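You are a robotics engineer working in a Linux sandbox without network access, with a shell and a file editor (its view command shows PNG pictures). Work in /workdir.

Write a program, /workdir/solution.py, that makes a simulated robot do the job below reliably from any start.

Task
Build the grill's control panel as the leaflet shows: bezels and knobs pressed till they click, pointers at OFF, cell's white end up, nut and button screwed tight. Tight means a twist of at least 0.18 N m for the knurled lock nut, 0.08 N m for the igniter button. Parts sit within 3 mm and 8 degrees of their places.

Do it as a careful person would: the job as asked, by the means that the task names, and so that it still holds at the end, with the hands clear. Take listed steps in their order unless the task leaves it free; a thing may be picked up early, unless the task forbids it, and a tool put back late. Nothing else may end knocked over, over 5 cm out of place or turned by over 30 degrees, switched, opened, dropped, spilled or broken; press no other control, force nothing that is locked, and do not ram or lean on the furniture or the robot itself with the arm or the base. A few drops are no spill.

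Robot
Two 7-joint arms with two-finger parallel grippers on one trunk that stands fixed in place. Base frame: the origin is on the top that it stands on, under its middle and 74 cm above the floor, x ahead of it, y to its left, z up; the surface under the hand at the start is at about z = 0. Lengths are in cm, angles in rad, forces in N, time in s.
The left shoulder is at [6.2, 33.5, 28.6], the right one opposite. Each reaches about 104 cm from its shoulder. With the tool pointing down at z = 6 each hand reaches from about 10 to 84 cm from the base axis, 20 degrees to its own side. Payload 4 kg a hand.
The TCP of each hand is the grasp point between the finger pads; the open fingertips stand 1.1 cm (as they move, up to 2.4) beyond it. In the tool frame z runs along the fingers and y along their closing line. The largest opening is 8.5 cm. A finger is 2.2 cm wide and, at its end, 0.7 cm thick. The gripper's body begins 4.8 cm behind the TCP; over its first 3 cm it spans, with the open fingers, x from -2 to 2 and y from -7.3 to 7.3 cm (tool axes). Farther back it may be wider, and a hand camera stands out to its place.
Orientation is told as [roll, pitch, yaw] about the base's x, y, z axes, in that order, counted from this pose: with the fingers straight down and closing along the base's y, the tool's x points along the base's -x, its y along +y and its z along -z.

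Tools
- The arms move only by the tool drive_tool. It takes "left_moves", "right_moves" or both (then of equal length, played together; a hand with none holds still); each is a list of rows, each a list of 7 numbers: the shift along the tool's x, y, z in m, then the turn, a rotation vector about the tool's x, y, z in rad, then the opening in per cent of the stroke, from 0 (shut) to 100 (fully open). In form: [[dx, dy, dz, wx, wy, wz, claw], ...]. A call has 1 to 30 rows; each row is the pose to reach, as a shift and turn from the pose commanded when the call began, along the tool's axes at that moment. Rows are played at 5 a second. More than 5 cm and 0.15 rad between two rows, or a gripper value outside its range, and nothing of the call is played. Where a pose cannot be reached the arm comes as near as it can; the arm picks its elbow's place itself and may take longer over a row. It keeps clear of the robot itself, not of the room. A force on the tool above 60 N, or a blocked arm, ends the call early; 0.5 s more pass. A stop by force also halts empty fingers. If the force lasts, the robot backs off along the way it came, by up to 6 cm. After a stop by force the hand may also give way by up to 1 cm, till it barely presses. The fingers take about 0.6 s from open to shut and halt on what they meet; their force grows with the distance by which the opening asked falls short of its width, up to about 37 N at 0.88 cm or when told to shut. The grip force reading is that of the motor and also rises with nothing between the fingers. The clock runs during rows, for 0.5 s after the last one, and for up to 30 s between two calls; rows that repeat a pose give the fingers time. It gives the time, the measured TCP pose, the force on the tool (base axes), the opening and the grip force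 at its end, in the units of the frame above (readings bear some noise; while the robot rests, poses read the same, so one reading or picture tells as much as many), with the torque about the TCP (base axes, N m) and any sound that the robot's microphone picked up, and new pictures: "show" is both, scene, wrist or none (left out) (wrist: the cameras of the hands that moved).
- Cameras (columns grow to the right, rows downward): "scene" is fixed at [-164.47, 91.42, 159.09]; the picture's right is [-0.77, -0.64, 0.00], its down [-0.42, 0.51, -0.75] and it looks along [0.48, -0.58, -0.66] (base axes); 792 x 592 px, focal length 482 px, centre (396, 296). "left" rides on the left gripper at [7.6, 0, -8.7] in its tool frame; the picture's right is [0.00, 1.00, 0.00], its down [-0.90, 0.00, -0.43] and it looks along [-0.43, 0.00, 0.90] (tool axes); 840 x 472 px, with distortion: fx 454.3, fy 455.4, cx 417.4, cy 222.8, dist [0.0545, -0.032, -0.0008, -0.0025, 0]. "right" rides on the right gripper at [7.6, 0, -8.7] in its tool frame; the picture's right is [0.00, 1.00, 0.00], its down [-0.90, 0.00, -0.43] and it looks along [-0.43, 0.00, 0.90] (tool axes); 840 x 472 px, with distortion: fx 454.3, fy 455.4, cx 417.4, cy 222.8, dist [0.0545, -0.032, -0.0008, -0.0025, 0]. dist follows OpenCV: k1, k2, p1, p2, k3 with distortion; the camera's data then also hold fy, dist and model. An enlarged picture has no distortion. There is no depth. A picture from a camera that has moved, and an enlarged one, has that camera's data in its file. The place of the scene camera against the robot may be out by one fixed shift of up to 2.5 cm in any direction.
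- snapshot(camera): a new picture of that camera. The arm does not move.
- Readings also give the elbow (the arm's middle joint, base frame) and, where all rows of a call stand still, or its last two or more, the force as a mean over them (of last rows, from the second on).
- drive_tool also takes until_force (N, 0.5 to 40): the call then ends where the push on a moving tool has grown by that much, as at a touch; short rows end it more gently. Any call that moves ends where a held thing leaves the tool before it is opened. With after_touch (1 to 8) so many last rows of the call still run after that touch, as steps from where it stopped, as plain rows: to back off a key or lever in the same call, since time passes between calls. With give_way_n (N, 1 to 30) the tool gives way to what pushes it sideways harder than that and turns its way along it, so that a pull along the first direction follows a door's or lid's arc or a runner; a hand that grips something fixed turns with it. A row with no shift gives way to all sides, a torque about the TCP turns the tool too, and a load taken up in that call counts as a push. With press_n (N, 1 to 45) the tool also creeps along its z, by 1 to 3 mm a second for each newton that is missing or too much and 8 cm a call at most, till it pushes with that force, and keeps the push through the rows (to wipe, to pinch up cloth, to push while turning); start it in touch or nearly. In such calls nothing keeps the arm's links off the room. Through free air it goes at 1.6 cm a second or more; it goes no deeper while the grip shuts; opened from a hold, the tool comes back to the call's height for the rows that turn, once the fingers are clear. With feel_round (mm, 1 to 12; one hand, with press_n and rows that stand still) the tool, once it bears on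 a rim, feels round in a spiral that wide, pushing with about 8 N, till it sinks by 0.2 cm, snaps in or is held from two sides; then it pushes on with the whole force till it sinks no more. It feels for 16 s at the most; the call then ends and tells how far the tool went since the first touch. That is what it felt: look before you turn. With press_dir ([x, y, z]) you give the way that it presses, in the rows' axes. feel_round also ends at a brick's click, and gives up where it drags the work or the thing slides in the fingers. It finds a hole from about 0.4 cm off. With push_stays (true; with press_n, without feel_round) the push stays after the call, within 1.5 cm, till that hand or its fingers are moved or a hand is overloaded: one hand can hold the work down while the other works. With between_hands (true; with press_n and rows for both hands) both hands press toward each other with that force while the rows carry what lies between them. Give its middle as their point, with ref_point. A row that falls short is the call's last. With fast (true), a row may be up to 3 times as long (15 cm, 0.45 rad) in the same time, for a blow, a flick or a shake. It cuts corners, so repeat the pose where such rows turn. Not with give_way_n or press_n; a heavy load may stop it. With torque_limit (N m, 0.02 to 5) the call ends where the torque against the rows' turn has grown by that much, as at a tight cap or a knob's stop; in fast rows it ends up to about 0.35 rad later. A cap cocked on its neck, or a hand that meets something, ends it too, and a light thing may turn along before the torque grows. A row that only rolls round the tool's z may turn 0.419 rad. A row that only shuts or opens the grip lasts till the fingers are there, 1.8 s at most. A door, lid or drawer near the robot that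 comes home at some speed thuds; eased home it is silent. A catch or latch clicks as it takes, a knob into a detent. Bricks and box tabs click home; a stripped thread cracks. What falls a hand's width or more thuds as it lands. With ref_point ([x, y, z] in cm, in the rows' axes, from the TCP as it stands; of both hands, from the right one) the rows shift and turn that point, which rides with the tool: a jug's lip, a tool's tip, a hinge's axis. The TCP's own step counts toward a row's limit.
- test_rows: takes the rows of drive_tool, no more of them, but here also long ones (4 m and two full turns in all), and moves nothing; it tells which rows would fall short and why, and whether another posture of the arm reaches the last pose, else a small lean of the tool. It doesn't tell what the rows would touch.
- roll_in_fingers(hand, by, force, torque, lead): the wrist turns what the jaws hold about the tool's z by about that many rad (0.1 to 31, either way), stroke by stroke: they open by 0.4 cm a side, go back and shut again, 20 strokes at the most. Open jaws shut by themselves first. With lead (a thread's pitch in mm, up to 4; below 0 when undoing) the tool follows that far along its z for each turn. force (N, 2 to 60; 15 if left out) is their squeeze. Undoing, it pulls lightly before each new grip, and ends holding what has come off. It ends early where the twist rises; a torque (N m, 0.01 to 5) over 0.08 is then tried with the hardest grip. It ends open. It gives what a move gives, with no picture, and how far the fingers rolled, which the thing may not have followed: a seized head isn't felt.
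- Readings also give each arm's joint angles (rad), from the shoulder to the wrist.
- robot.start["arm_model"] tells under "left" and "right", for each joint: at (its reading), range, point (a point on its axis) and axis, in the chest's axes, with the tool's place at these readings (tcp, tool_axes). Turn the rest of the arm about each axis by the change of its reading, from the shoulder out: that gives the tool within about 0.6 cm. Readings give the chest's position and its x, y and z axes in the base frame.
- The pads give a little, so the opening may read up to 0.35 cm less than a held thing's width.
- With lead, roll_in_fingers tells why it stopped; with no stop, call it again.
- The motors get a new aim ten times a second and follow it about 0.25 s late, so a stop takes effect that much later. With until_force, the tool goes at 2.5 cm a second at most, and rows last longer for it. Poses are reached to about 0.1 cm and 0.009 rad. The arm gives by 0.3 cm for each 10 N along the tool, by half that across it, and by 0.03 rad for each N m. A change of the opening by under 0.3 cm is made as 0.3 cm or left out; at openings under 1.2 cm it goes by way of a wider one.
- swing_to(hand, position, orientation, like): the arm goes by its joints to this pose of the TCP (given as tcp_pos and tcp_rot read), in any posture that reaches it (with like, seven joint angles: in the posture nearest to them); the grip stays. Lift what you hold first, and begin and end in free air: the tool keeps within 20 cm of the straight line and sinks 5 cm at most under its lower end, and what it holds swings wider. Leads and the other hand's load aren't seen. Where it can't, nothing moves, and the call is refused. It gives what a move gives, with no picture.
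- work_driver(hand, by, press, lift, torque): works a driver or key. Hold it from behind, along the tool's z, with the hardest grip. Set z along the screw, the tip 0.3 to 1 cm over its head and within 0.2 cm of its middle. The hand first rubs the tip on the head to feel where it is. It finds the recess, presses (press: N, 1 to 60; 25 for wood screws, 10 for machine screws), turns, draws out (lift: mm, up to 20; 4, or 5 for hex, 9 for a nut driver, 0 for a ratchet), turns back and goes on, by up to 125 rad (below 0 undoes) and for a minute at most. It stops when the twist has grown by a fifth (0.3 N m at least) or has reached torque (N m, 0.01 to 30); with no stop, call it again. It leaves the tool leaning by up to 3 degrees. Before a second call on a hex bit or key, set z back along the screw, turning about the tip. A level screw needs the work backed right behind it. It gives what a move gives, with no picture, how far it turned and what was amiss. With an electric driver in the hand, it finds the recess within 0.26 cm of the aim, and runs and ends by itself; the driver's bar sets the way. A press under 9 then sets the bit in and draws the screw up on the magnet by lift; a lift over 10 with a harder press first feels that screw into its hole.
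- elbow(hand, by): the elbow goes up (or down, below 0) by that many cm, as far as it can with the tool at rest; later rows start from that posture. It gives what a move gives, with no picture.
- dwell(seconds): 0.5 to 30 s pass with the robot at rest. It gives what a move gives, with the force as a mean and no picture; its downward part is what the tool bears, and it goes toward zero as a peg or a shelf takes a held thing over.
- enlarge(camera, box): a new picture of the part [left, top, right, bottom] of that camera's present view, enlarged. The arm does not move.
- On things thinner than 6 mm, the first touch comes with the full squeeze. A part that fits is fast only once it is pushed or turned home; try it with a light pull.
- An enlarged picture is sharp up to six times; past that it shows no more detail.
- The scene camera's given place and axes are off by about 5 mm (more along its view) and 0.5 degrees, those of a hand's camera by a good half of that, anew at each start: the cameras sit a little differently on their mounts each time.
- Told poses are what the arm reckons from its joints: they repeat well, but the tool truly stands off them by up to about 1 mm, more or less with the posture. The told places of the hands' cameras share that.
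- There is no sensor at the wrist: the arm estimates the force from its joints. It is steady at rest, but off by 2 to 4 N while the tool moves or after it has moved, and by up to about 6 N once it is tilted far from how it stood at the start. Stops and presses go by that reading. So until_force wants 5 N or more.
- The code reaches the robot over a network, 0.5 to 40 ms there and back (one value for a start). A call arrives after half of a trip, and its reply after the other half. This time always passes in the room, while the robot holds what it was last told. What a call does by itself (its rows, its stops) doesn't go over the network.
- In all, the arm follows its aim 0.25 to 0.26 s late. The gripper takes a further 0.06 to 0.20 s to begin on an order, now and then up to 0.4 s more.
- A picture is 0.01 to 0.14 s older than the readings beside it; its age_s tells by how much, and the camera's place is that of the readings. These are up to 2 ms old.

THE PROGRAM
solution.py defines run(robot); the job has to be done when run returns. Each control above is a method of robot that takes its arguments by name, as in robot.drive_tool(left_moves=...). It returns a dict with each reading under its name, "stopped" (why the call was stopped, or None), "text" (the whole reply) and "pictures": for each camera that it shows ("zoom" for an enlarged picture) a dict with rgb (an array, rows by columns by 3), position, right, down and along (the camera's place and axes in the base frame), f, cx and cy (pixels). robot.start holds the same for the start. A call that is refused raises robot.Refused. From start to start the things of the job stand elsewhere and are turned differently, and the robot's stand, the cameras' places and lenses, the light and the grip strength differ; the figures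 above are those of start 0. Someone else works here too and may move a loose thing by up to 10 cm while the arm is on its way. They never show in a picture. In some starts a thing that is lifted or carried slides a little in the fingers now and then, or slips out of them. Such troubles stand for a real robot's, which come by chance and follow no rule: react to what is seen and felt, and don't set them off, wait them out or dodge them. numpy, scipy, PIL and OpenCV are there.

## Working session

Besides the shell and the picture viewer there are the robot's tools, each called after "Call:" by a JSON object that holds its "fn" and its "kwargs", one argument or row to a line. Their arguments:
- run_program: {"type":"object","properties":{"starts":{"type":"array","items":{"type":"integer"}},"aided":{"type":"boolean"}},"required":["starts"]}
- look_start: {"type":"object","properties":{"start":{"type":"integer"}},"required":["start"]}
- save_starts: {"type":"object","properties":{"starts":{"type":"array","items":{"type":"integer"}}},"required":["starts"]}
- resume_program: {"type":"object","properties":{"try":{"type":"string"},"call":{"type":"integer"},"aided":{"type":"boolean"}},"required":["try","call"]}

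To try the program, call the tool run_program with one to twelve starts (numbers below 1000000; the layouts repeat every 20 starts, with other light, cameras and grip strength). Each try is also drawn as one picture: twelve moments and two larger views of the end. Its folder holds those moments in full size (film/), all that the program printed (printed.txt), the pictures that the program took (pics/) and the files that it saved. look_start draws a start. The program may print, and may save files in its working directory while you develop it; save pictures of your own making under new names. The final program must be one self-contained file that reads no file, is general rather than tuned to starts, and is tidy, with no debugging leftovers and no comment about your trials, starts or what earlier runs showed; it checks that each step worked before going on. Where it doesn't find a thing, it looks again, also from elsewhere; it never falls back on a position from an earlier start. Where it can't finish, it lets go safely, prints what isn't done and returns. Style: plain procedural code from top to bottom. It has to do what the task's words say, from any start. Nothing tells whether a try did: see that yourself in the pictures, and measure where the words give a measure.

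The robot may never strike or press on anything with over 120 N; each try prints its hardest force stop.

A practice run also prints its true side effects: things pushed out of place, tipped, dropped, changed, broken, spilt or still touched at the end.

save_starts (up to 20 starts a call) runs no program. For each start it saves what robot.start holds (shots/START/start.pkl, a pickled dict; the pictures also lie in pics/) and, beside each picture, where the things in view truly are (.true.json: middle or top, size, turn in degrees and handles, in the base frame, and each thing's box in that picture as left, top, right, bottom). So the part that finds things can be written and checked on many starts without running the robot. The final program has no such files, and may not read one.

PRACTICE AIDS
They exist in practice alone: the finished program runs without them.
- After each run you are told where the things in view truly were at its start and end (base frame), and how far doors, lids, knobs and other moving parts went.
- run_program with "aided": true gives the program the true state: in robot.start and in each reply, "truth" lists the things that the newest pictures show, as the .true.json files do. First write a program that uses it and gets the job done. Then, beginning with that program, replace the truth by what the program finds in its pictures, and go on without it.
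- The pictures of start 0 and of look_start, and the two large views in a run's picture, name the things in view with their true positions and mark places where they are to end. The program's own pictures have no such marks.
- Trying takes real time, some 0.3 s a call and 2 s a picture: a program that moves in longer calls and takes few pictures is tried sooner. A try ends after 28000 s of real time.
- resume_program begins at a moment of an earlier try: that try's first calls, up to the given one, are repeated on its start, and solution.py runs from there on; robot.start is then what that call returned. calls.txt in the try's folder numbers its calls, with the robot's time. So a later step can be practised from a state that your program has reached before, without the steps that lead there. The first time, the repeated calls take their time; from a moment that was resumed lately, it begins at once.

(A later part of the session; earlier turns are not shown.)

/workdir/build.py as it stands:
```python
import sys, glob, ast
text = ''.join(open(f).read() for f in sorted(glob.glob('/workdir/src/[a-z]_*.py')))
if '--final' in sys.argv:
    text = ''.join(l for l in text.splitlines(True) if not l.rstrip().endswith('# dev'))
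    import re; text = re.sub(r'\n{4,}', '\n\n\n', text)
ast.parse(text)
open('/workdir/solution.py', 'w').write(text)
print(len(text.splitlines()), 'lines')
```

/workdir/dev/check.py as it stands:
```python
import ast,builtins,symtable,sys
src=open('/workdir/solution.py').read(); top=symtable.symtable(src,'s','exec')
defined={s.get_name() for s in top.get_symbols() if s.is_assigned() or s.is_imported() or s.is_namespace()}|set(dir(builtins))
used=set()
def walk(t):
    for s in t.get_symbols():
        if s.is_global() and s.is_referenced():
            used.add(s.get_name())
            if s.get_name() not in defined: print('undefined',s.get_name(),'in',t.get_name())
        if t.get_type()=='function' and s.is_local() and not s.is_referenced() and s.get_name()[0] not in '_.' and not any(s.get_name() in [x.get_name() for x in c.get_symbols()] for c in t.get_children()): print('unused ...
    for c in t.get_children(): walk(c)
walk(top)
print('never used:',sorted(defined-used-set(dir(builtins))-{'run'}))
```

```bash
cd /workdir && ls && python3 build.py --final && wc -l solution.py && python3 dev/check.py | grep -v ^unused; sed -n 1,330p solution.py
```

```text
bak
build.py
dev
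lay.py
pics
runs
shots
solution.py
src
start0
1663 lines
1663 solution.py
never used: []
"""Builds the grill's control panel on its jig, in the leaflet's order.

Lengths are in cm, angles in rad. A tool pose is (x, y, z, yaw, pitch); the pitch is about the closing line.
"""
import itertools
import math

import cv2
import numpy as np
from scipy import ndimage
from scipy.optimize import least_squares
from scipy.spatial.distance import cdist
from scipy.spatial.transform import Rotation

TAU = 2 * math.pi
SIDE = {'left': 1, 'right': -1}
OTHER = {'left': 'right', 'right': 'left'}
FULL_OPENING = 8.5
WRIST = 31.0
UPPER_ARM, FOREARM = 42.1, 31.4
HIGH = 40.0

world = {}


class Unfinished(Exception):
    """The job cannot go on; the message says why."""


# ---------------------------------------------------------------- the arms

def wrap(angle):
    return (angle + math.pi) % TAU - math.pi


def turned(yaw=0.0, pitch=0.0, roll=0.0):
    return Rotation.from_euler('xyz', [roll, pitch, yaw]).as_matrix()


def tool_axes(pose):
    return turned(*pose[3:]) * [-1.0, 1.0, -1.0]


def frame(origin, axes):
    """Origins and axes as 4 by 4 matrices."""
    matrix = np.zeros((*np.shape(axes)[:-2], 4, 4))
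    matrix[..., :3, :3], matrix[..., :3, 3], matrix[..., 3, 3] = axes, origin, 1
    return matrix


def place_frame(place):
    return frame(place[:3], turned(place[3]))


def tool_frame(pose):
    return frame(pose[:3], tool_axes(pose))


def out_of(matrix, points):
    return points @ np.swapaxes(matrix[..., :3, :3], -1, -2) + matrix[..., None, :3, 3]


def into(matrix, points):
    return (points - matrix[:3, 3]) @ matrix[:3, :3]


def heading(yaw):
    return np.array([math.cos(yaw), math.sin(yaw)])


def fingertip(opening):
    """How far the fingertips stand beyond the TCP."""
    return math.sqrt(5.71 ** 2 - (opening / 2 - 0.49) ** 2) - 3.2


def claw(opening):
    return float(min(100, 100 * opening / FULL_OPENING))


def shoulder(hand):
    return np.array(world['shoulders'][hand])


def wrist(hand, pose):
    """The wrist's place, counted from the shoulder."""
    lean = WRIST * math.sin(pose[4]) * heading(pose[3])
    return np.array([pose[0] + lean[0], pose[1] + lean[1], pose[2] + WRIST * math.cos(pose[4])]) - shoulder(hand)


def azimuth(hand, pose):
    x, y, _ = wrist(hand, pose)
    return math.atan2(y, x)


def twist(hand, pose):
    """The tool's yaw against the arm; the last joint ends near 0 and near a full turn."""
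    return (pose[3] - azimuth(hand, pose)) % TAU


def wound(hand, pose):
    """The same pose, its yaw counted so that the last joint stays within its range."""
    return np.array([*pose[:3], azimuth(hand, pose) + twist(hand, pose), pose[4]], float)


def note(reply):
    world['now'].update(reply)
    sounds = [line for line in reply['text'].splitlines() if line.startswith('heard')]
    world['clicks'] += any('snap' in sound or 'click' in sound for sound in sounds)
    return reply


def reading(hand, name):
    return world['now'][hand + '_' + name]


def measured(hand):
    """The tool's (x, y, z, yaw, pitch, roll), its yaw counted as the wrist is wound."""
    roll, pitch, yaw = reading(hand, 'tcp_rot')
    pose = np.array([*reading(hand, 'tcp_pos'), yaw, pitch, roll], float)
    joints = reading(hand, 'joint angles')
    about = azimuth(hand, pose) + math.pi - SIDE[hand] * (joints[6] + joints[4] * math.cos(joints[5]))
    pose[3] = about + wrap(yaw - about)
    return pose


def here(hand):
    return measured(hand)[:5]


def raised(pose, by):
    return np.array(pose, float) + [0, 0, by, 0, 0]


def rows_to(hand, poses, opening):
    now = measured(hand)
    axes, rows, turn = tool_axes(now), [], np.zeros(3)
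    for pose in np.array(poses, float):
        short = Rotation.from_matrix(axes.T @ tool_axes(pose)).as_rotvec()
        turns = [short * (1 + k * TAU / (np.linalg.norm(short) + 1e-9)) for k in (-1, 0, 1)]
        turn = turns[np.argmin(np.linalg.norm(turns - turn, axis=1))]
        rows.append([*(axes.T @ (pose[:3] - now[:3]) / 100).tolist(), *turn.tolist(), claw(opening)])
    return {hand + '_moves': rows}


def in_steps(start, poses, step):
    steps = []
    for end in np.array(poses, float):
        change = end - start
        count = math.ceil(max(np.linalg.norm(change[:3]) / step, np.linalg.norm(change[3:]) / 0.12, 1e-6))
        steps += [start + change * k / count for k in range(1, count + 1)]
        start = end
    return steps


def move(robot, hand, poses, opening, step=3.5, **options):
    """Goes through the poses in straight lines; False if something stopped the hand."""
    world['opening'][hand] = opening
    steps = in_steps(here(hand), poses, step)
    while steps:
        count = min(24, len(steps))
        reply = note(robot.drive_tool(**rows_to(hand, steps[:count], opening), **options))
        if reply['stopped']:
            return False
        steps = in_steps(here(hand), steps[count:], 1.3 * step) if steps[count:] else []
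    return True


def settle(robot, hand, pose, opening):
    """Takes out what is left between the measured pose and the wanted one."""
    for _ in range(3):
        miss = measured(hand) - [*pose, 0.0]
        if np.abs(miss[:3]).max() < 0.035 and np.abs(wrap(miss[3:])).max() < 0.003:
            break
        move(robot, hand, [pose], opening)
    return np.linalg.norm(here(hand)[:3] - pose[:3]) < 0.3 and np.abs(wrap(here(hand)[3:] - pose[3:])).max() < 0.025


def natural_joints(hand, pose):
    """The posture with the elbow straight above the line from shoulder to wrist."""
    reach = wrist(hand, pose)
    length = np.linalg.norm(reach)
    bend = math.acos(np.clip((length ** 2 - UPPER_ARM ** 2 - FOREARM ** 2) / (2 * UPPER_ARM * FOREARM), -1, 1))
    lean = math.acos(reach[2] / length) - math.atan2(FOREARM * math.sin(bend), UPPER_ARM + FOREARM * math.cos(bend))
    return [-SIDE[hand] * azimuth(hand, pose), lean, 0.0, bend, 0.0, math.pi - lean - bend,
            SIDE[hand] * (math.pi - twist(hand, pose))]


def swing(robot, hand, pose):
    try:
        note(robot.swing_to(hand=hand, position=[float(v) for v in pose[:3]],
                            orientation=[0.0, float(pose[4]), float(wrap(pose[3]))],
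                            like=[float(v) for v in natural_joints(hand, pose)]))
    except robot.Refused:
        return False
    return np.linalg.norm(here(hand)[:3] - pose[:3]) < 1.0


def arc(hand, start, end, z):
    """Poses at height z from one pose to another: nearly straight, but round the shoulder."""
    a, b = wrist(hand, start)[:2], wrist(hand, end)[:2]
    least = min(26.0, np.linalg.norm(a), np.linalg.norm(b))
    count = math.ceil(max(np.linalg.norm(b - a) / 9, abs(end[3] - start[3]) / 0.9, 1))
    poses = []
    for t in np.linspace(0, 1, count + 1):
        yaw, pitch = start[3:] + t * (end[3:] - start[3:])
        turn = azimuth(hand, start) + t * (azimuth(hand, end) - azimuth(hand, start))
        place = shoulder(hand)[:2] + max(least, np.linalg.norm(a + t * (b - a))) * heading(turn)
        poses.append(np.array([*(place - WRIST * math.sin(pitch) * heading(yaw)), z, yaw, pitch]))
    return poses


# ---------------------------------------------------------------- the things
# Each thing is described in its own frame: z up from its foot, x toward the far side once it is built in.
# The jig and the panel have their origin on the igniter's axis.
# A point of an outline is (x, y, z) and the edge's direction there.

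def ring(radius, z, count=12, x=0.0, y=0.0):
    a = np.arange(count) * TAU / count
    return np.column_stack([x + radius * np.cos(a), y + radius * np.sin(a), z + 0 * a, -np.sin(a), np.cos(a), 0 * a])


def stroke(start, end, count=8):
    start, along = np.array(start, float), np.subtract(end, start)
    return np.hstack([start + np.linspace(0, 1, count)[:, None] * along, np.tile(along / np.linalg.norm(along), (count, 1))])


def oblong(half_x, half_y, z, count=8):
    a, b = 0.8 * half_x, 0.8 * half_y
    return np.vstack([stroke((s * half_x, -b, z), (s * half_x, b, z), count) for s in (-1, 1)]
                     + [stroke((-a, s * half_y, z), (a, s * half_y, z), count) for s in (-1, 1)])


def joined(*outlines):
    return np.vstack(outlines)


def solid(colour, bottom, top, size, top_size=None, at=(0, 0, 0), axes=np.eye(3)):
    """A round piece where the size is a radius, a block where it is two half widths; without a colour, a hollow."""
    return colour, bottom, top, np.atleast_1d(size), np.atleast_1d(top_size or size), np.array(at), axes


def material(shape, points):
    """For each point the number of the piece that it lies in, or 0."""
    found = np.zeros(points.size // 3, int)
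    for number, (colour, bottom, top, size, top_size, at, axes) in enumerate(shape, 1):
        x, y, z = axes.T @ (points - at).reshape(-1, 3).T
        half = size[:, None] + np.outer(top_size - size, (z - bottom) / (top - bottom))
        within = (np.abs(x) < half[0]) & (np.abs(y) < half[1]) if len(size) == 2 else x * x + y * y < half[0] ** 2
        found[within & (z > bottom) & (z < top)] = number if colour else 0
    return found.reshape(points.shape[:-1])


def edges_of(shape, eye):
    """The edges of a shape, hidden ones included, with the sides of its round pieces as they show from the eye."""
    edges = []
    for _, bottom, top, size, top_size, at, axes in shape:
        if len(size) == 2:
            corners = np.array([(-1, -1), (-1, 1), (1, 1), (1, -1)])
            lines = [((*size * a, z), (*size * b, z)) for a, b in zip(corners, np.roll(corners, 1, 0)) for z in (bottom, top)]
            rings = []
        else:
            x, y, z = (eye - at) @ axes
            graze = math.acos(np.clip((size + (top_size - size) * (z - bottom) / (top - bottom))[0] / math.hypot(x, y), -1, 1))
            corners, lines = [heading(math.atan2(y, x) + side * graze) for side in (-1, 1)], []
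            rings = [ring(radius, z, int(8 + 16 * radius)) for radius, z in ((size[0], bottom), (top_size[0], top))]
        lines += [((*size * corner, bottom), (*top_size * corner, top)) for corner in corners]
        piece = joined(*rings, *[stroke(a, b, int(2 + min(math.dist(a, b) / 0.3, 70)))[1:-1] for a, b in lines])
        edges.append(np.hstack([piece[:, :3] @ axes.T + at, piece[:, 3:] @ axes.T]))
    return np.vstack(edges)


def filling(shape):
    """Points that fill the shape of a small part."""
    points = np.moveaxis(np.mgrid[-3:4:0.35, -2.8:3:0.35, 0.15:7.5:0.35], 0, -1).reshape(-1, 3)
    return points[material(shape, points) > 0]


def slab(half_x, half_y, top):
    """Posts that fill a flat block about the row of seats."""
    row = [(ROW_X, y * (half_y - half_x), top, half_x) for y in np.linspace(-1, 1, 31)]
    return row + [(ROW_X + a * (half_x - radius), b * (half_y - radius), top, radius)
                  for radius in (3.5, 2.0, 0.7) for a in (-1, 1) for b in (-1, 1)]


ROW_X = 2.9
ROW_Y = (18.5, 8.5, -8.5, -18.5)
ROW = [(ROW_X, y) for y in ROW_Y]

# A thing is known by its marks: a colour, where it shows, and the share of those points that is enough.
# The first list does not depend on how the thing is turned, the second does.
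MARKS = {
    'hole': ([('dark', ring(0.2, 3.2, 6), 1), ('undark', ring(0.75, 3.2), 1), ('grey', ring(0.75, 3.2), 0.8)], []),
    'jig': ([('orange', joined(ring(1.7, 2.6), ring(2.3, 2.6)), 0.5), ('plain', ring(0.6, 1.8), 0.6),
             ('grey', ring(3.0, 3.2, 24), 0.2)],
            [('orange', oblong(1.65, 2.27, 2.6, 4), 0.9), ('grey', stroke((ROW_X, -7, 3.2), (ROW_X, 7, 3.2)), 1),
             ('plain', stroke((ROW_X + 2, -7, 2), (ROW_X + 2, 7, 2)), 0.7),
             ('dark', joined(*[ring(0.15, 3.2, 4, ROW_X, y) for y in ROW_Y[1:3]]), 1)]),
    'panel': ([('grey', ring(1.6, 1.5), 1), ('plain', ring(0.5, 1.4), 1), ('grey', ring(2.3, 1.5), 1)],
              [('plain', joined(*[ring(1.1, 1.4, 8, ROW_X, y) for y in ROW_Y[1:3]]), 1),
               ('grey', joined(*[ring(2.1, 1.5, 8, ROW_X, y) for y in ROW_Y[1:3]]), 1),
               ('grey', stroke((ROW_X, -5, 1.5), (ROW_X, 5, 1.5)), 1)]),
    'valve': ([('brass', ring(1.05, 3.2), 0.7), ('pale', ring(0.6, 4.0), 0.7),
               ('brass', stroke((0, 0, 5.2), (0, 0, 6.3), 3), 0.9)],
              [('brass', stroke((1.7, 0, 2.4), (3.3, 0, 2.4), 5), 1),
               ('wood', joined(*[stroke((2.2, y, 2.4), (3.4, y, 2.4), 3) for y in (-1.1, 1.1)]), 0.8)]),
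    'module': ([('black', ring(0.4, 7.4, 6), 1), ('grey', ring(1.25, 4.8), 1), ('plain', ring(3.6, 2.4), 0.6)],
               [('grey', oblong(1.15, 1.75, 4.8, 4), 1), ('plain', oblong(1.8, 2.4, 4.8, 4), 0.9)]),
    'nut': ([('grey', ring(1.38, 0.9), 1), ('plain', ring(0.45, 0.5, 6), 1), ('plain', ring(2.2, 0.5), 1)], []),
    'cell': ([('white', ring(0.4, 5.0, 6), 1), ('green', stroke((0, 0, 0.3), (0, 0, 2), 4), 0.6),
              ('plain', ring(1.3, 5.0), 0.7)], []),
    'button': ([('red', ring(0.6, 2.5, 6), 1), ('dark', ring(1.3, 1.7), 0.8), ('plain', ring(2.2, 1.0), 0.8)], []),
    'bezel': ([('grey', ring(1.5, 0.6), 1), ('plain', ring(0.5, 0.3, 6), 1), ('plain', ring(3.4, 0.6), 1),
               ('grey', ring(2.15, 0.7), 1)], []),
    'knob': ([('pale', joined(ring(0.3, 3.2, 6), ring(1.5, 3.2)), 0.65), ('orange', ring(1.3, 3.2, 32), 0.035),
              ('plain', ring(3.0, 2.0), 0.8)],
             [('orange', stroke((0.8, 0, 3.2), (1.6, 0, 3.2), 4), 0.9)]),
}

# However a part has fallen, it shows a patch of this colour and radius, and its shape fits with this score.
FALLEN = {'valve': ('brass', 0.8, 0.29), 'module': ('grey', 1.1, 0.46), 'nut': ('grey', 1.38, 0.45),
          'cell': ('green', 0.35, 0.45), 'button': ('grey', 1.1, 0.45), 'bezel': ('grey', 2.0, 0.31),
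          'knob': ('grey', 1.3, 0.39)}

# The tilts, in sixteenths of a turn, at which the flat parts can come to rest.
RESTING = {'nut': (0, 1, 4), 'bezel': (0, 1, 4, 7, 8)}

# A bezel's plain back fits more easily than its shiny face, so it has to fit better by this much.
FACE_DOWN = 0.15

# The shapes by whose edges things are measured.
```

```bash
cd /workdir && sed -n 330,760p solution.py
```

```text
# The shapes by whose edges things are measured.
SHAPES = {
    'jig': [solid('grey', 1.2, 3.2, (1.0, 20.6), at=(ROW_X, 0, 0)), solid('orange', 1.2, 2.6, (1.85, 2.5)),
            solid(None, 1.2, 2.6, (1.45, 2.05))] + [solid(None, 1.9, 3.2, 0.45, at=(x, y, 0)) for x, y in ROW],
    'panel': [solid('grey', 1.2, 1.5, (5.5, 24.4), at=(ROW_X, 0, 0)), solid('grey', 1.2, 3.3, (0.15, 24.4), at=(8.25, 0, 0)),
              solid(None, 1.2, 1.5, 1.17)] + [solid(None, 1.2, 1.5, 1.65, at=(x, y, 0)) for x, y in ROW],
    'valve': [solid('brass', 0, 1.2, (0.15, 1.08), at=(x, 0, 0)) for x in (-1.17, 1.17)]
             + [solid('brass', 1.2, 3.36, (1.32, 1.08)), solid('pale', 3.36, 4.11, 0.76), solid('brass', 4.11, 6.4, 0.39)]
             + [solid('brass', *piece, at=(0, 0, 2.27), axes=turned(0, TAU / 4))
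                for piece in ((1.32, 2.65, 0.44), (2.65, 3.25, 0.49), (3.25, 3.75, 0.49, 0.19))],
    'module': [solid('grey', 0, 4.73, (1.39, 2.0)), solid('grey', 4.73, 7.36, 1.05), solid(None, 2.8, 7.36, 0.81)],
    'nut': [solid('grey', 0, 0.97, 1.67), solid(None, 0, 0.97, 1.11)],
    'cell': [solid('green', 0, 3.64, 0.69), solid('white', 3.64, 4.83, 0.69), solid('white', 4.83, 5.0, 0.23)],
    'button': [solid('grey', 0, 1.7, 1.4), solid('grey', 1.7, 1.95, 1.4, 1.23), solid('red', 1.95, 2.33, 0.93),
               solid(None, 0, 1.5, 1.12)],
    'bezel': [solid('grey', 0, 0.33, 1.6), solid('grey', 0.33, 1.28, 2.86, 2.57), solid(None, 0.7, 1.28, 2.15, 2.5),
              solid(None, 0, 0.7, 1.09)],
    'knob': [solid('grey', 0, 0.87, 2.24, 2.2), solid('dark', 0.87, 2.41, 2.2), solid('grey', 2.41, 3.14, 2.08, 1.84)],
}

# The room that a thing takes, as upright posts (x, y, top, radius).
BULK = {
    'jig': slab(6.1, 25.5, 1.2) + [(ROW_X, y, 3.2, 1.0) for y in np.arange(-21.0, 21.1)]
           + [(x, 13.5, 2.9, 0.7) for x in (4.5, 6.0)]
           + [(x, y, 6.0, 1.25) for x in np.arange(-0.4, 6.3, 1.1) for y in (-22.9, 22.9)]
           + [(ROW_X, y, 7.3, 0.3) for y in (-22.9, 22.9)] + [(0, y, 2.6, 2.0) for y in (-0.7, 0.7)],
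    'panel': slab(5.5, 24.4, 1.5) + [(8.25, y, 3.3, 0.2) for y in np.arange(-24.0, 24.1, 0.6)],
    'valve': [(0, 0, 3.4, 1.6), (0, 0, 6.4, 0.5), (2.8, 0, 2.9, 1.0)],
    'module': [(0, -0.7, 4.8, 1.7), (0, 0.7, 4.8, 1.7), (0, 0, 7.4, 1.05)],
    'nut': [(0, 0, 1.0, 1.7)],
    'cell': [(0, 0, 5.0, 0.7)],
    'button': [(0, 0, 2.5, 1.45)],
    'bezel': [(0, 0, 1.3, 2.9)],
    'knob': [(0, 0, 3.2, 2.25)],
}

# The parts in the leaflet's order.
#   seats: where they go, in the jig's frame       share: how many of its edges show at least where it stands upright
#   entry: the height over the seat at which it can first touch       rest: how high it may stay after a light push
#   grip: width, height of the fingertips, x, y       faces: the tool's yaws against the part, if it has flat faces
#   handle: a round place to take it by when it is only moved aside
#   keyed: the turns at which it fits, if it is not the same all round
#   spans: how it can be gripped when it lies: along which of its axes, its width there, and at which x and z
QUARTERS = (TAU / 4, 3 * TAU / 4)
PARTS = {
    'valve': dict(seats=ROW, z=2.0, share=0.41, entry=1.4, rest=0.25, grip=(2.2, 1.55, 0, 0), faces=(0, math.pi),
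                  handle=(0.75, 4.6, 0, 0), keyed=(0,), spans=((0, 5.07, 1.2, 2.3), (1, 2.2, 0, 2.3), (2, 6.4, 0.6, 3.2))),
    'module': dict(seats=[(0, 0)], z=1.2, share=0.56, entry=2.1, rest=0.3, grip=(2.8, 2.6, 0, 0), faces=QUARTERS,
                   handle=(2.05, 5.4, 0, 0), keyed=(0, math.pi), spans=((0, 2.8, 0, 3.3), (1, 4.0, 0, 3.3), (2, 7.4, 0, 3.7))),
    'panel': dict(seats=[(0, 0)], z=4.8, share=0.42, entry=3.9, rest=0.3, grip=(0.3, 1.75, 8.25, 0), faces=QUARTERS, keyed=(0,)),
    'nut': dict(seats=[(0, 0)], z=6.3, share=0.5, entry=2.3, rest=1.1, grip=(3.35, 0.22, 0, 0)),
    'cell': dict(seats=[(0, 0)], z=4.0, share=0.53, entry=4.6, rest=1.4, grip=(1.4, 3.8, 0, 0),
                 handle=(1.4, 3.0, 0, 0), spans=((2, 5.0, 0, 2.5),)),
    'button': dict(seats=[(0, 0)], z=7.65, share=0.45, entry=1.4, rest=0.85, grip=(2.85, 0.4, 0, 0), spans=((2, 2.3, 0, 1.15),)),
    'bezel': dict(seats=ROW, z=5.92, share=0.3, entry=2.5, rest=0.3, grip=(5.7, 0.5, 0, 0)),
    'knob': dict(seats=ROW, z=6.8, share=0.38, entry=1.6, rest=0.45, grip=(4.5, 1.2, 0, 0), keyed=(0,),
                 spans=((2, 3.15, 0, 1.6),)),
}


# ---------------------------------------------------------------- the pictures

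def ramp(value, zero, one):
    return np.clip((value - zero) / (one - zero), 0, 1)


def hues(rgb):
    """Red over green, green over blue, and brightness, all as logarithms."""
    logs = np.log(cv2.GaussianBlur(rgb.astype(np.float32), (0, 0), 0.7) + 4)
    return np.dstack([logs[..., 0] - logs[..., 1], logs[..., 1] - logs[..., 2], logs.mean(2)])


def wood_hue(views):
    """The bench's colour as this camera shows it: the commonest brown in its pictures."""
    seen = np.concatenate([hues(view['rgb'])[:280:4, ::4].reshape(-1, 3) for view in views])
    brown = seen[(seen[:, 0] > 0.12) & (seen[:, 1] > 0.22) & (seen[:, 2] > 3.4)]
    hue = np.median(brown, 0)
    for _ in range(3):
        hue = np.median(brown[np.abs(brown - hue)[:, :2].max(1) < 0.08], 0)
    return hue


def colours(view):
    """How much each pixel looks like each material, judged against the bench's wood."""
    if 'colours' not in view:
        a, b, light = np.moveaxis(hues(view['rgb']) - world['wood'][view['hand']], 2, 0)
        bleached, reddish = -1.35 * a - 1.89 * b, 0.81 * a - 0.58 * b
        grey = ramp(bleached, 0.3, 0.6) * ramp(np.abs(reddish), 0.18, 0.09)
        green = ramp(reddish, -0.12, -0.22) * ramp(a, -0.18, -0.3)
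        maps = {'grey': grey, 'white': grey * ramp(light, -0.3, 0.1), 'green': green,
                'plain': ramp(bleached, 0.6, 0.3) * ramp(np.abs(reddish), 0.25, 0.12),
                'wood': ramp(np.abs(bleached), 0.6, 0.3) * ramp(np.abs(reddish), 0.11, 0.06),
                'brass': ramp(reddish, -0.04, -0.1) * ramp(bleached, 0.75, 0.4) * (1 - green),
                'pale': ramp(bleached, 0.0, 0.5), 'orange': ramp(reddish, 0.04, 0.13), 'red': ramp(reddish, 0.3, 0.5),
                'dark': ramp(light, -0.1, -0.5), 'undark': ramp(light, -1.2, -0.6),
                'black': ramp(light, -0.8, -1.4)}
        view['colours'] = {name: (255 * image).astype(np.uint8) for name, image in maps.items()}
    return view['colours']


def as_view(picture, hand, tool, opening):
    view = {name: picture[name] for name in ('rgb', 'f', 'fy', 'cx', 'cy', 'dist')}
    return dict(view, hand=hand, tool=tool, opening=opening, position=np.array(picture['position'], float),
                axes=np.column_stack([picture['right'], picture['down'], picture['along']]).astype(float))


def look(robot, hand):
    picture = note(robot.snapshot(camera=hand))['pictures'][hand]
    return as_view(picture, hand, measured(hand), reading(hand, 'opening'))


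def camera(view, mount=None):
    """The camera's place and axes, corrected by how it was found to sit on its mount."""
    mount = world['mount'][view['hand']] if mount is None else mount
    return view['position'] + view['axes'] @ mount[:3], view['axes'] @ Rotation.from_rotvec(mount[3:6]).as_matrix()


def project(view, points, mount=None):
    position, axes = camera(view, mount)
    seen = (points - position) @ axes
    depth = np.maximum(seen[..., 2], 1e-3)
    x, y = seen[..., 0] / depth, seen[..., 1] / depth
    k1, k2, p1, p2 = view['dist'][:4]
    r2 = np.minimum(x * x + y * y, 2.0)
    gain = 1 + k1 * r2 + k2 * r2 * r2
    x, y = x * gain + 2 * p1 * x * y + p2 * (r2 + 2 * x * x), y * gain + p1 * (r2 + 2 * y * y) + 2 * p2 * x * y
    return np.stack([view['cx'] + view['f'] * x, view['cy'] + view['fy'] * y], -1)


def shown(view, pixels):
    """Whether these pixels lie in the picture and clear of the fingers."""
    u, v = pixels[..., 0], pixels[..., 1]
    height, width = view['rgb'].shape[:2]
    free = (v < view['cy'] + 34 + 3 * view['opening']) | (np.abs(u - view['cx']) < 16 * view['opening'])
    return free & (u > 2) & (u < width - 3) & (v > 2) & (v < height - 3)


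def sample(image, pixels):
    flat = pixels.reshape(-1, 2).astype(np.float32)
    grid = np.resize(flat, (len(flat) // 1024 + 1, 1024, 2))
    values = cv2.remap(image, grid, None, cv2.INTER_LINEAR, borderMode=cv2.BORDER_REPLICATE)
    return values.reshape(-1, *image.shape[2:])[:len(flat)].reshape(pixels.shape[:-1] + image.shape[2:])


def spread(points, places):
    """The points of a thing for each of its places (x, y, z, yaw)."""
    x, y, z, yaw = np.moveaxis(np.asarray(places, float), -1, 0)[..., None]
    c, s = np.cos(yaw), np.sin(yaw)
    return np.stack([x + c * points[:, 0] - s * points[:, 1], y + s * points[:, 0] + c * points[:, 1], z + points[:, 2]], -1)


def likeness(views, marks, places):
    """From 0 to 1, how well each place shows the marks, in the two views that show them best."""
    scores, whole = np.zeros((len(views), len(places)), np.float32), np.zeros(len(places))
    for view, score in zip(views, scores):
        alive = np.flatnonzero(shown(view, project(view, places[:, :3] + [0, 0, marks[0][1][0, 2]])))
        whole[alive] += shown(view, project(view, spread(ring(2, 2, 4), places[alive]))).all(1)
        product = np.ones(len(alive))
        for colour, points, enough in marks:
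            pixels = project(view, spread(points, places[alive]))
            visible = shown(view, pixels)
            share = (sample(colours(view)[colour], pixels) * visible).sum(1) / np.maximum(visible.sum(1), 0.5 * len(points))
            product = product * np.minimum(share / 255 / enough, 1) * (0.9 + 0.1 * share / 255)
            alive, product = alive[product > 0.02], product[product > 0.02]
        score[alive] = product ** (2 / len(marks))
    return np.maximum(np.sort(scores, 0)[-2:].mean(0), 0.8 * scores.max(0) * (whole == 1))


def lattice(half, step, turns=(0.0,)):
    axis = np.arange(-half, half + step / 2, step)
    return np.stack(np.meshgrid(axis, axis, 0.0, turns, indexing='ij'), -1).reshape(-1, 4)


def search(views, marks, middle, half, count, allowed=lambda place: True):
    """The likeliest places of a thing with these marks in a square round middle, best first, each with its likeness."""
    round_marks, turned_marks = marks
    places = lattice(half, 0.3) + [*middle[:3], 0.0]
    scores = np.concatenate([likeness(views, round_marks, some) for some in np.array_split(places, len(places) // 20000 + 1)])
    places, scores = places[scores > 0.25], scores[scores > 0.25]
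    steps = [(lattice(0.9, 0.3, np.arange(0, TAU, 0.07)), 1.0), (lattice(0.3, 0.1, np.arange(-4, 5) * 0.03), 0.98)]
    found = []
    while len(found) < count and scores.any():
        place = places[scores.argmax()]
        scores[np.linalg.norm(places[:, :2] - place[:2], axis=1) < 2.5] = 0
        if allowed(place):
            for shifts, share in steps if turned_marks else [(lattice(0.6, 0.1), 0.98)]:
                near = likeness(views, round_marks + turned_marks, place + shifts)
                place = place + (shifts[near.argmax()] if share == 1 else shifts[near >= share * near.max()].mean(0))
            found.append((float(near.max()), place))
    return sorted(found, key=lambda item: -item[0])


def softened(view):
    if 'soft' not in view:
        view['soft'] = cv2.GaussianBlur(np.sqrt(view['rgb'].astype(np.float32) / 255 + 0.01), (0, 0), 0.7)
    return view['soft']


def edge_hits(image, pixels, across, span):
    """For each pixel the nearest strong edge within span pixels across its outline, and how clear an edge that is."""
    offsets, along = np.arange(-math.ceil(span) - 2, math.ceil(span) + 2.1, 0.5), across[:, None, ::-1] * [-1, 1]
    lines = [sample(image, pixels[:, None] + offsets[:, None] * across[:, None] + k * along) for k in (-1.5, 0, 1.5)]
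    profile = sum(lines) / 3
    slope = np.linalg.norm(profile[:, 4:] - profile[:, :-4], axis=2)
    before, at, after, offsets = slope[:, :-2], slope[:, 1:-1], slope[:, 2:], offsets[3:-3]
    peaks = at * (at >= before) * (at >= after)
    best = np.arange(len(pixels)), np.argmax(peaks * np.exp(-(offsets / span) ** 2), 1)
    bend = np.minimum(before - 2 * at + after, -1e-9)
    offset = offsets[best[1]] + 0.25 * np.clip((before - after)[best] / bend[best], -1, 1)
    askew = np.linalg.norm(lines[2] - lines[0], axis=2)[:, 3:-3][best]
    return pixels + offset[:, None] * across, peaks[best] ** 2 / (peaks[best] ** 2 + askew ** 2 + 0.02 ** 2)


def visible_edges(view, kind, where, without=None):
    """The edges of a thing in the frame `where` that neither it, the fingers nor the built things hide."""
    eye, tip = camera(view)[0], fingertip(view['opening'])
    edges = edges_of(SHAPES[kind], into(where, eye))
    points = out_of(where, edges[:, :3])
    rays = (eye - points) / np.linalg.norm(eye - points, axis=1, keepdims=True)
    way = points[:, None] + (0.06 + 0.03 * np.arange(50) ** 1.45)[:, None] * rays[:, None]
    fingers = [solid('dark', tip - 9, tip, (1.15, 2.0), at=(0, side * (view['opening'] / 2 + 1.97), 0)) for side in (-1, 1)]
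    hiders = [(SHAPES[kind], where), (fingers, tool_frame(view['tool']))]
    hiders += [(SHAPES[thing['kind']], place_frame(thing['place'])) for thing in world['things']
               if thing['built'] and thing is not without and thing['kind'] != kind]
    clear = shown(view, project(view, points)) | (np.abs(into(hiders[1][1], points)[:, 1]) < view['opening'] / 2 + 0.1)
    clear &= (np.abs(project(view, points) - [420, 236]) < [415, 231]).all(1)
    for shape, at in hiders:
        clear[clear] = ~material(shape, into(at, way[clear])).any(1)
    return edges[clear]


def trials(*halves):
    """A lattice of changes (shift, turn) with these half widths."""
    steps = (0.1, 0.1, 0.1, 0.05, 0.05, 0.05)
    axes = [np.arange(-round(half / step), round(half / step) + 1) * step for half, step in zip(halves, steps)]
    return np.stack(np.meshgrid(*axes, indexing='ij'), -1).reshape(-1, 6)


def fit_edges(views, outlines, where, pivot, changes, doubt, coarse=1):
    """Lays an outline on each view, starting with the best of these changes about the pivot.

    Gives the share of the edges that the views then bear out, and the thing's frame."""
    def changed(changes):
        return pivot @ frame(changes[..., :3], Rotation.from_rotvec(changes[..., 3:]).as_matrix()) @ np.linalg.inv(pivot) @ where

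    def pixels(changes, along=0.0):
        moved = changed(changes)
        return np.concatenate([project(view, out_of(moved, edges[:, :3] + along * edges[:, 3:])) + [0, k * len(view['rgb'])]
                               for k, (view, edges) in enumerate(zip(views, outlines))], -2)

    def normals(change):
        along = pixels(change, 0.01) - pixels(change)
        return along[:, ::-1] * [-1, 1] / (np.linalg.norm(along, axis=1, keepdims=True) + 1e-9)

    if sum(map(len, outlines)) < 12:
        return 0.0, where
    image, middle = np.vstack([softened(view) for view in views]), out_of(where, np.vstack(outlines)[:, :3]).mean(0)
    scale = np.mean([view['f'] / np.linalg.norm(middle - view['position']) for view in views])
    aside, scores = max(1.2, 0.05 * coarse * scale) * normals(np.zeros(6)), []
    for some in np.array_split(changes, len(changes) // 400 + 1):
        at = pixels(some)
        slope = np.linalg.norm(sample(image, at + aside) - sample(image, at - aside), axis=-1)
        scores += list((slope / (slope + 0.08)).mean(1))
    change, stiffness = changes[np.argmax(scores)].copy(), np.diag((0.15 / (np.array(doubt) + 1e-4)) ** 2)
    for reach in (0.13 * coarse ** 0.5, 0.1 * coarse ** 0.25, 0.07):
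        across = normals(change)
        hits, sharp = edge_hits(image, pixels(change), across, max(1.5, reach * scale))
        for _ in range(3):
            miss, *nudged = ((pixels(change + 1e-4 * np.eye(7, 6, -1)) - hits) * across).sum(-1) / scale
            slopes = (np.array(nudged) - miss) / 1e-4
            weight = sharp / (1 + (miss / (0.5 * reach)) ** 2) ** 2
            change -= np.linalg.solve(slopes * weight @ slopes.T + stiffness, slopes @ (weight * miss) + stiffness @ change)
    return float((sharp * (np.abs(miss) < max(0.05, 1 / scale))).mean()), changed(change)


def fit_shape(views, kind, where, pivot, changes, doubt, without=None):
    """Fits a thing's visible edges, and once more with those that show where it was found."""
    for starts in (changes, np.zeros((1, 6))):
        outlines = [visible_edges(view, kind, where, without) for view in views]
        share, found = fit_edges(views, outlines, where, pivot, starts, doubt)
        where, pivot = found, found @ np.linalg.inv(where) @ pivot
    return share, where


def pointer_turn(view, where):
    """How far a knob's pointer stands from the x axis of this frame, or None if it does not show."""
    def along(image, turns, sides):
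        strips = joined(*[stroke((0.55, y, 3.2), (1.7, y, 3.2), 12) for y in sides])
        values = sample(image, project(view, out_of(where, spread(strips, np.outer(turns, [0, 0, 0, 1])))))
        return values.reshape(len(turns), len(sides), 12, -1)

    turns, sides = np.arange(-180, 180) * TAU / 360, np.linspace(-0.4, 0.4, 41)
    redness = hues(view['rgb']) @ np.float32([1.3, 0.3, 0])
    contrast = along(redness, turns, (-0.1, 0, 0.1)).mean((1, 2, 3)) - along(redness, turns, (-0.27, 0.27)).mean((1, 2, 3))
    if contrast.max() < 0.08:
        return None
    # The pointer's own line is surer than its bearing from the knob's middle.
    turn = turns[contrast.argmax()]
    rgb = along(cv2.GaussianBlur(view['rgb'].astype(np.float32), (0, 0), 0.7), [turn], sides)[0]
    profile = rgb / rgb[np.abs(sides) > 0.3].mean((0, 1)) @ [1, -0.6, -0.4]
    weights = ramp(profile / np.maximum(profile.max(0), 0.02), 0.35, 0.65) + 1e-6
    slope = np.polyfit([0, *np.linspace(0.55, 1.7, 12)], [0, *sides @ weights / weights.sum(0)], 1, w=[0.8] + [1] * 12)[0]
    return wrap(turn + slope)


def place_of(where):
    return np.array([*where[:3, 3], math.atan2(where[1, 0], where[0, 0])])


def fit_place(view, kind, place, half, without=None):
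    """The place within half of this one at which a thing's edges fit the picture best, and their share that does."""
    where, turn = place_frame(place), 0.25 * ('faces' in PARTS[kind])
    share, where = fit_shape([view], kind, where, where, trials(half, half, 0, 0, 0, turn), (2, 2, 0, 0, 0, turn), without)
    turn = pointer_turn(view, where) if kind == 'knob' else 0.0
    return (0.0, place) if turn is None else (share, place_of(where) + [0, 0, 0, turn])


def measure(view, kind, guess, handled):
    """The exact place of the thing that one close view shows near guess, or None."""
    likeness, place = (search([view], MARKS[kind], guess, 2.1, 1) + [(0.0, guess)])[0]
    starts = [guess] + [place + [0, 0, 0, turn] for turn in (np.arange(0, TAU, 0.5) if kind == 'valve' else [0])]
    fits = [fit_place(view, kind, start, 0.5 if 'faces' in PARTS[kind] else 1.2) for start in starts]
    share, place = max(fits, key=lambda fit: fit[0] + 0.07 * (fit is fits[0]))
    # A part that has been handled may lean, and then looks much as if it stood.
    least = PARTS[kind]['share'] if handled else 0.24 if likeness > 0.5 else 0.36
    if kind == 'bezel':
        over = place_frame(place) @ frame([0, 0, 1.28], turned(0, math.pi))
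        least = max(least, fit_shape([view], kind, over, over, trials(0.6, 0.6, 0, 0, 0, 0), (2, 2, 0, 0, 0, 0))[0] - FACE_DOWN)
    return place if share > least else None


def rightly_coloured(view, shape, points, where):
    """How far the pieces of a shape, filled by these points, show their own colours."""
    eye = into(where, camera(view)[0])
    rays = (eye - points) / np.linalg.norm(eye - points, axis=1, keepdims=True)
    passed = material(shape, points[:, None] + np.linspace(7, 0, 36)[:, None] * rays[:, None])
    pieces, pixels = passed[np.arange(len(points)), (passed > 0).argmax(1)], project(view, out_of(where, points))
    return np.mean([sample(colours(view)[shape[piece - 1][0]], pixels[pieces == piece]).mean() / 255 for piece in set(pieces)])


def fit_fallen(views, kind, place):
    """A score and the frame for a part that rests on this place in any way, if it is there."""
    def rated(fit):
        share, where = fit
        share -= FACE_DOWN * (kind == 'bezel' and where[2, 2] < -0.5)
        colour = np.mean([rightly_coloured(view, SHAPES[kind], points, where) for view in views])
        in_sight = np.mean([len(visible_edges(view, kind, where)) for view in views]) / len(edges_of(SHAPES[kind], np.ones(3)))
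        lowest = out_of(where, points)[:, 2].min()
        return share * (0.2 + 0.8 * colour) * ramp(in_sight, 0.08, 0.25) * ramp(lowest, -1.0, -0.3), where

    points, fits = filling(SHAPES[kind]), []
    middle, spins = points.mean(0), np.arange(8 if 'faces' in PARTS[kind] else 1) * TAU / 8
    for tilt, spin, yaw in itertools.product(np.array(RESTING.get(kind, range(9))) * TAU / 16, spins, np.arange(14) * TAU / 14):
        if not spin or math.sin(tilt) > 0.8:
            axes = turned(yaw, tilt) @ turned(spin)
            pivot = frame(place[:3] + [0, 0, 0.15 - ((points - middle) @ axes[2]).min()], np.eye(3))
            where = pivot @ frame(-axes @ middle, axes)
            fits.append(fit_edges(views, [visible_edges(view, kind, where)[::2] for view in views], where, pivot,
                                  3 * trials(0.4, 0.4, 0.2, 0, 0, 0.05 * (len(spins) > 1)), (2, 2, 2, 0.2, 0.2, 0.5), 3))
    fits = sorted(fits, key=lambda fit: -fit[0])[:40]
    for count in (12, 4):
        fits = [fit_shape(views, kind, where, where @ frame(middle, np.eye(3)), 2 * trials(0.1, 0.1, 0.1, 0.05, 0.05, 0.05),
                          (2, 2, 2, 0.5, 0.5, 0.5)) for _, where in sorted(map(rated, fits), key=lambda fit: -fit[0])[:count]]
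    return max(map(rated, fits), key=lambda fit: fit[0])


def stereo_points(view, others):
    """Points that stand clear of the bench, found by matching one view against its neighbours height by height."""
    def flat(view):
        lens = np.array([[view['f'], 0, view['cx']], [0, view['fy'], view['cy']], [0, 0, 1]])
        small = lens / [[3], [3], [1]]
        size = (view['rgb'].shape[1] // 3, view['rgb'].shape[0] // 3)
        pixels = np.dstack(cv2.initUndistortRectifyMap(lens, np.array(view['dist']), None, small, size, cv2.CV_32FC1))
        image = sample(np.log(cv2.GaussianBlur(view['rgb'].astype(np.float32), (0, 0), 1.6) + 10), pixels)
        position, axes = camera(view)
        return image - cv2.blur(image, (9, 9)), shown(view, pixels).astype(np.float32), position, axes @ np.linalg.inv(small)

    def local(image):
        return cv2.blur(cv2.transform(image, np.ones((1, 3))), (7, 7))

    image, valid, position, rays = flat(view)
    others = [flat(other) for other in others]
    size, energy = valid.shape[::-1], local(image * image)
    heights = np.arange(0, 29, 0.4)
    match = np.zeros((len(heights), *valid.shape), np.float32)
    for k, z in enumerate(heights):
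        alike = []
        for image2, valid2, position2, rays2 in others:
            warp = np.linalg.inv(rays2) @ (rays + np.outer(position - position2, rays[2]) / (z - position[2]))
            moved, seen = (cv2.warpPerspective(layer, warp, size, flags=cv2.INTER_LINEAR | cv2.WARP_INVERSE_MAP)
                           for layer in (image2, valid2))
            alike.append(2 * local(image * moved) / (energy + local(moved * moved) + 0.002) * (cv2.blur(seen, (7, 7)) > 0.99))
        match[k] = np.sort(alike, 0)[-2:].mean(0)
    best = match.argmax(0)
    rival = np.where(np.abs(np.arange(len(heights))[:, None, None] - best) > 4, match, 0).max(0)
    v, u = np.nonzero((match.max(0) > np.maximum(0.6, rival + 0.15)) & (heights[best] > 1.5) & (cv2.blur(valid, (7, 7)) > 0.99))
    directions = np.column_stack([u, v, np.ones(len(u))]) @ rays.T
    return position + directions * ((heights[best[v, u]] - position[2]) / directions[:, 2])[:, None]


# ---------------------------------------------------------------- room for the hands

# The posts are drawn wide, so the hand may enter them by this much; by more where there is no other way.
LEEWAY = 0.4


def frame_of(thing):
    """A thing's own frame; a fallen one has a lie, which is that frame counted from its place."""
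    return place_frame(thing['place']) @ thing.get('lie', np.eye(4))


def posts_of(thing):
    if 'lie' in thing:
        return np.insert(out_of(frame_of(thing), filling(SHAPES[thing['kind']])[::5]), 3, 0.3, axis=1) + [0, 0, 0.2, 0]
    bulk = np.array(BULK[thing['kind']], float)
    return np.column_stack([spread(bulk, thing['place']), bulk[:, 3]])


def obstacles(without=None):
    return np.vstack([world['posts']] + [posts_of(thing) for thing in world['things'] if thing is not without])


def hand_balls(opening):
    """The hand, its camera and the wrist as balls (x, y, z, radius) in the tool's frame."""
    y, tip = opening / 2, fingertip(opening)
    half = [(x, y + 0.35, tip - back, 0.5) for x in (-0.7, 0.7) for back in (0.5, 1.7, 2.9)]
    half += [(0, y + 1.0, tip - 4.6, 1.4), (0, y + 1.9, tip - 5.4, 1.5), (0, 5.0, -8.0, 1.9)]
    half += [(x, y, -9.8, 1.6) for x, y in ((-3.2, 1.3), (-1.5, 3.2), (1.5, 3.2), (3.2, 1.3))]
    body = [(0, 0, -7, 2.2), (4.5, 0, -12, 3.0), (8.2, 0, -10, 3.2)] + [(0, 0, z, 5.0) for z in (-13, -18, -24, -WRIST)]
    return np.array(half + [(x, -y, z, radius) for x, y, z, radius in half] + body)
```

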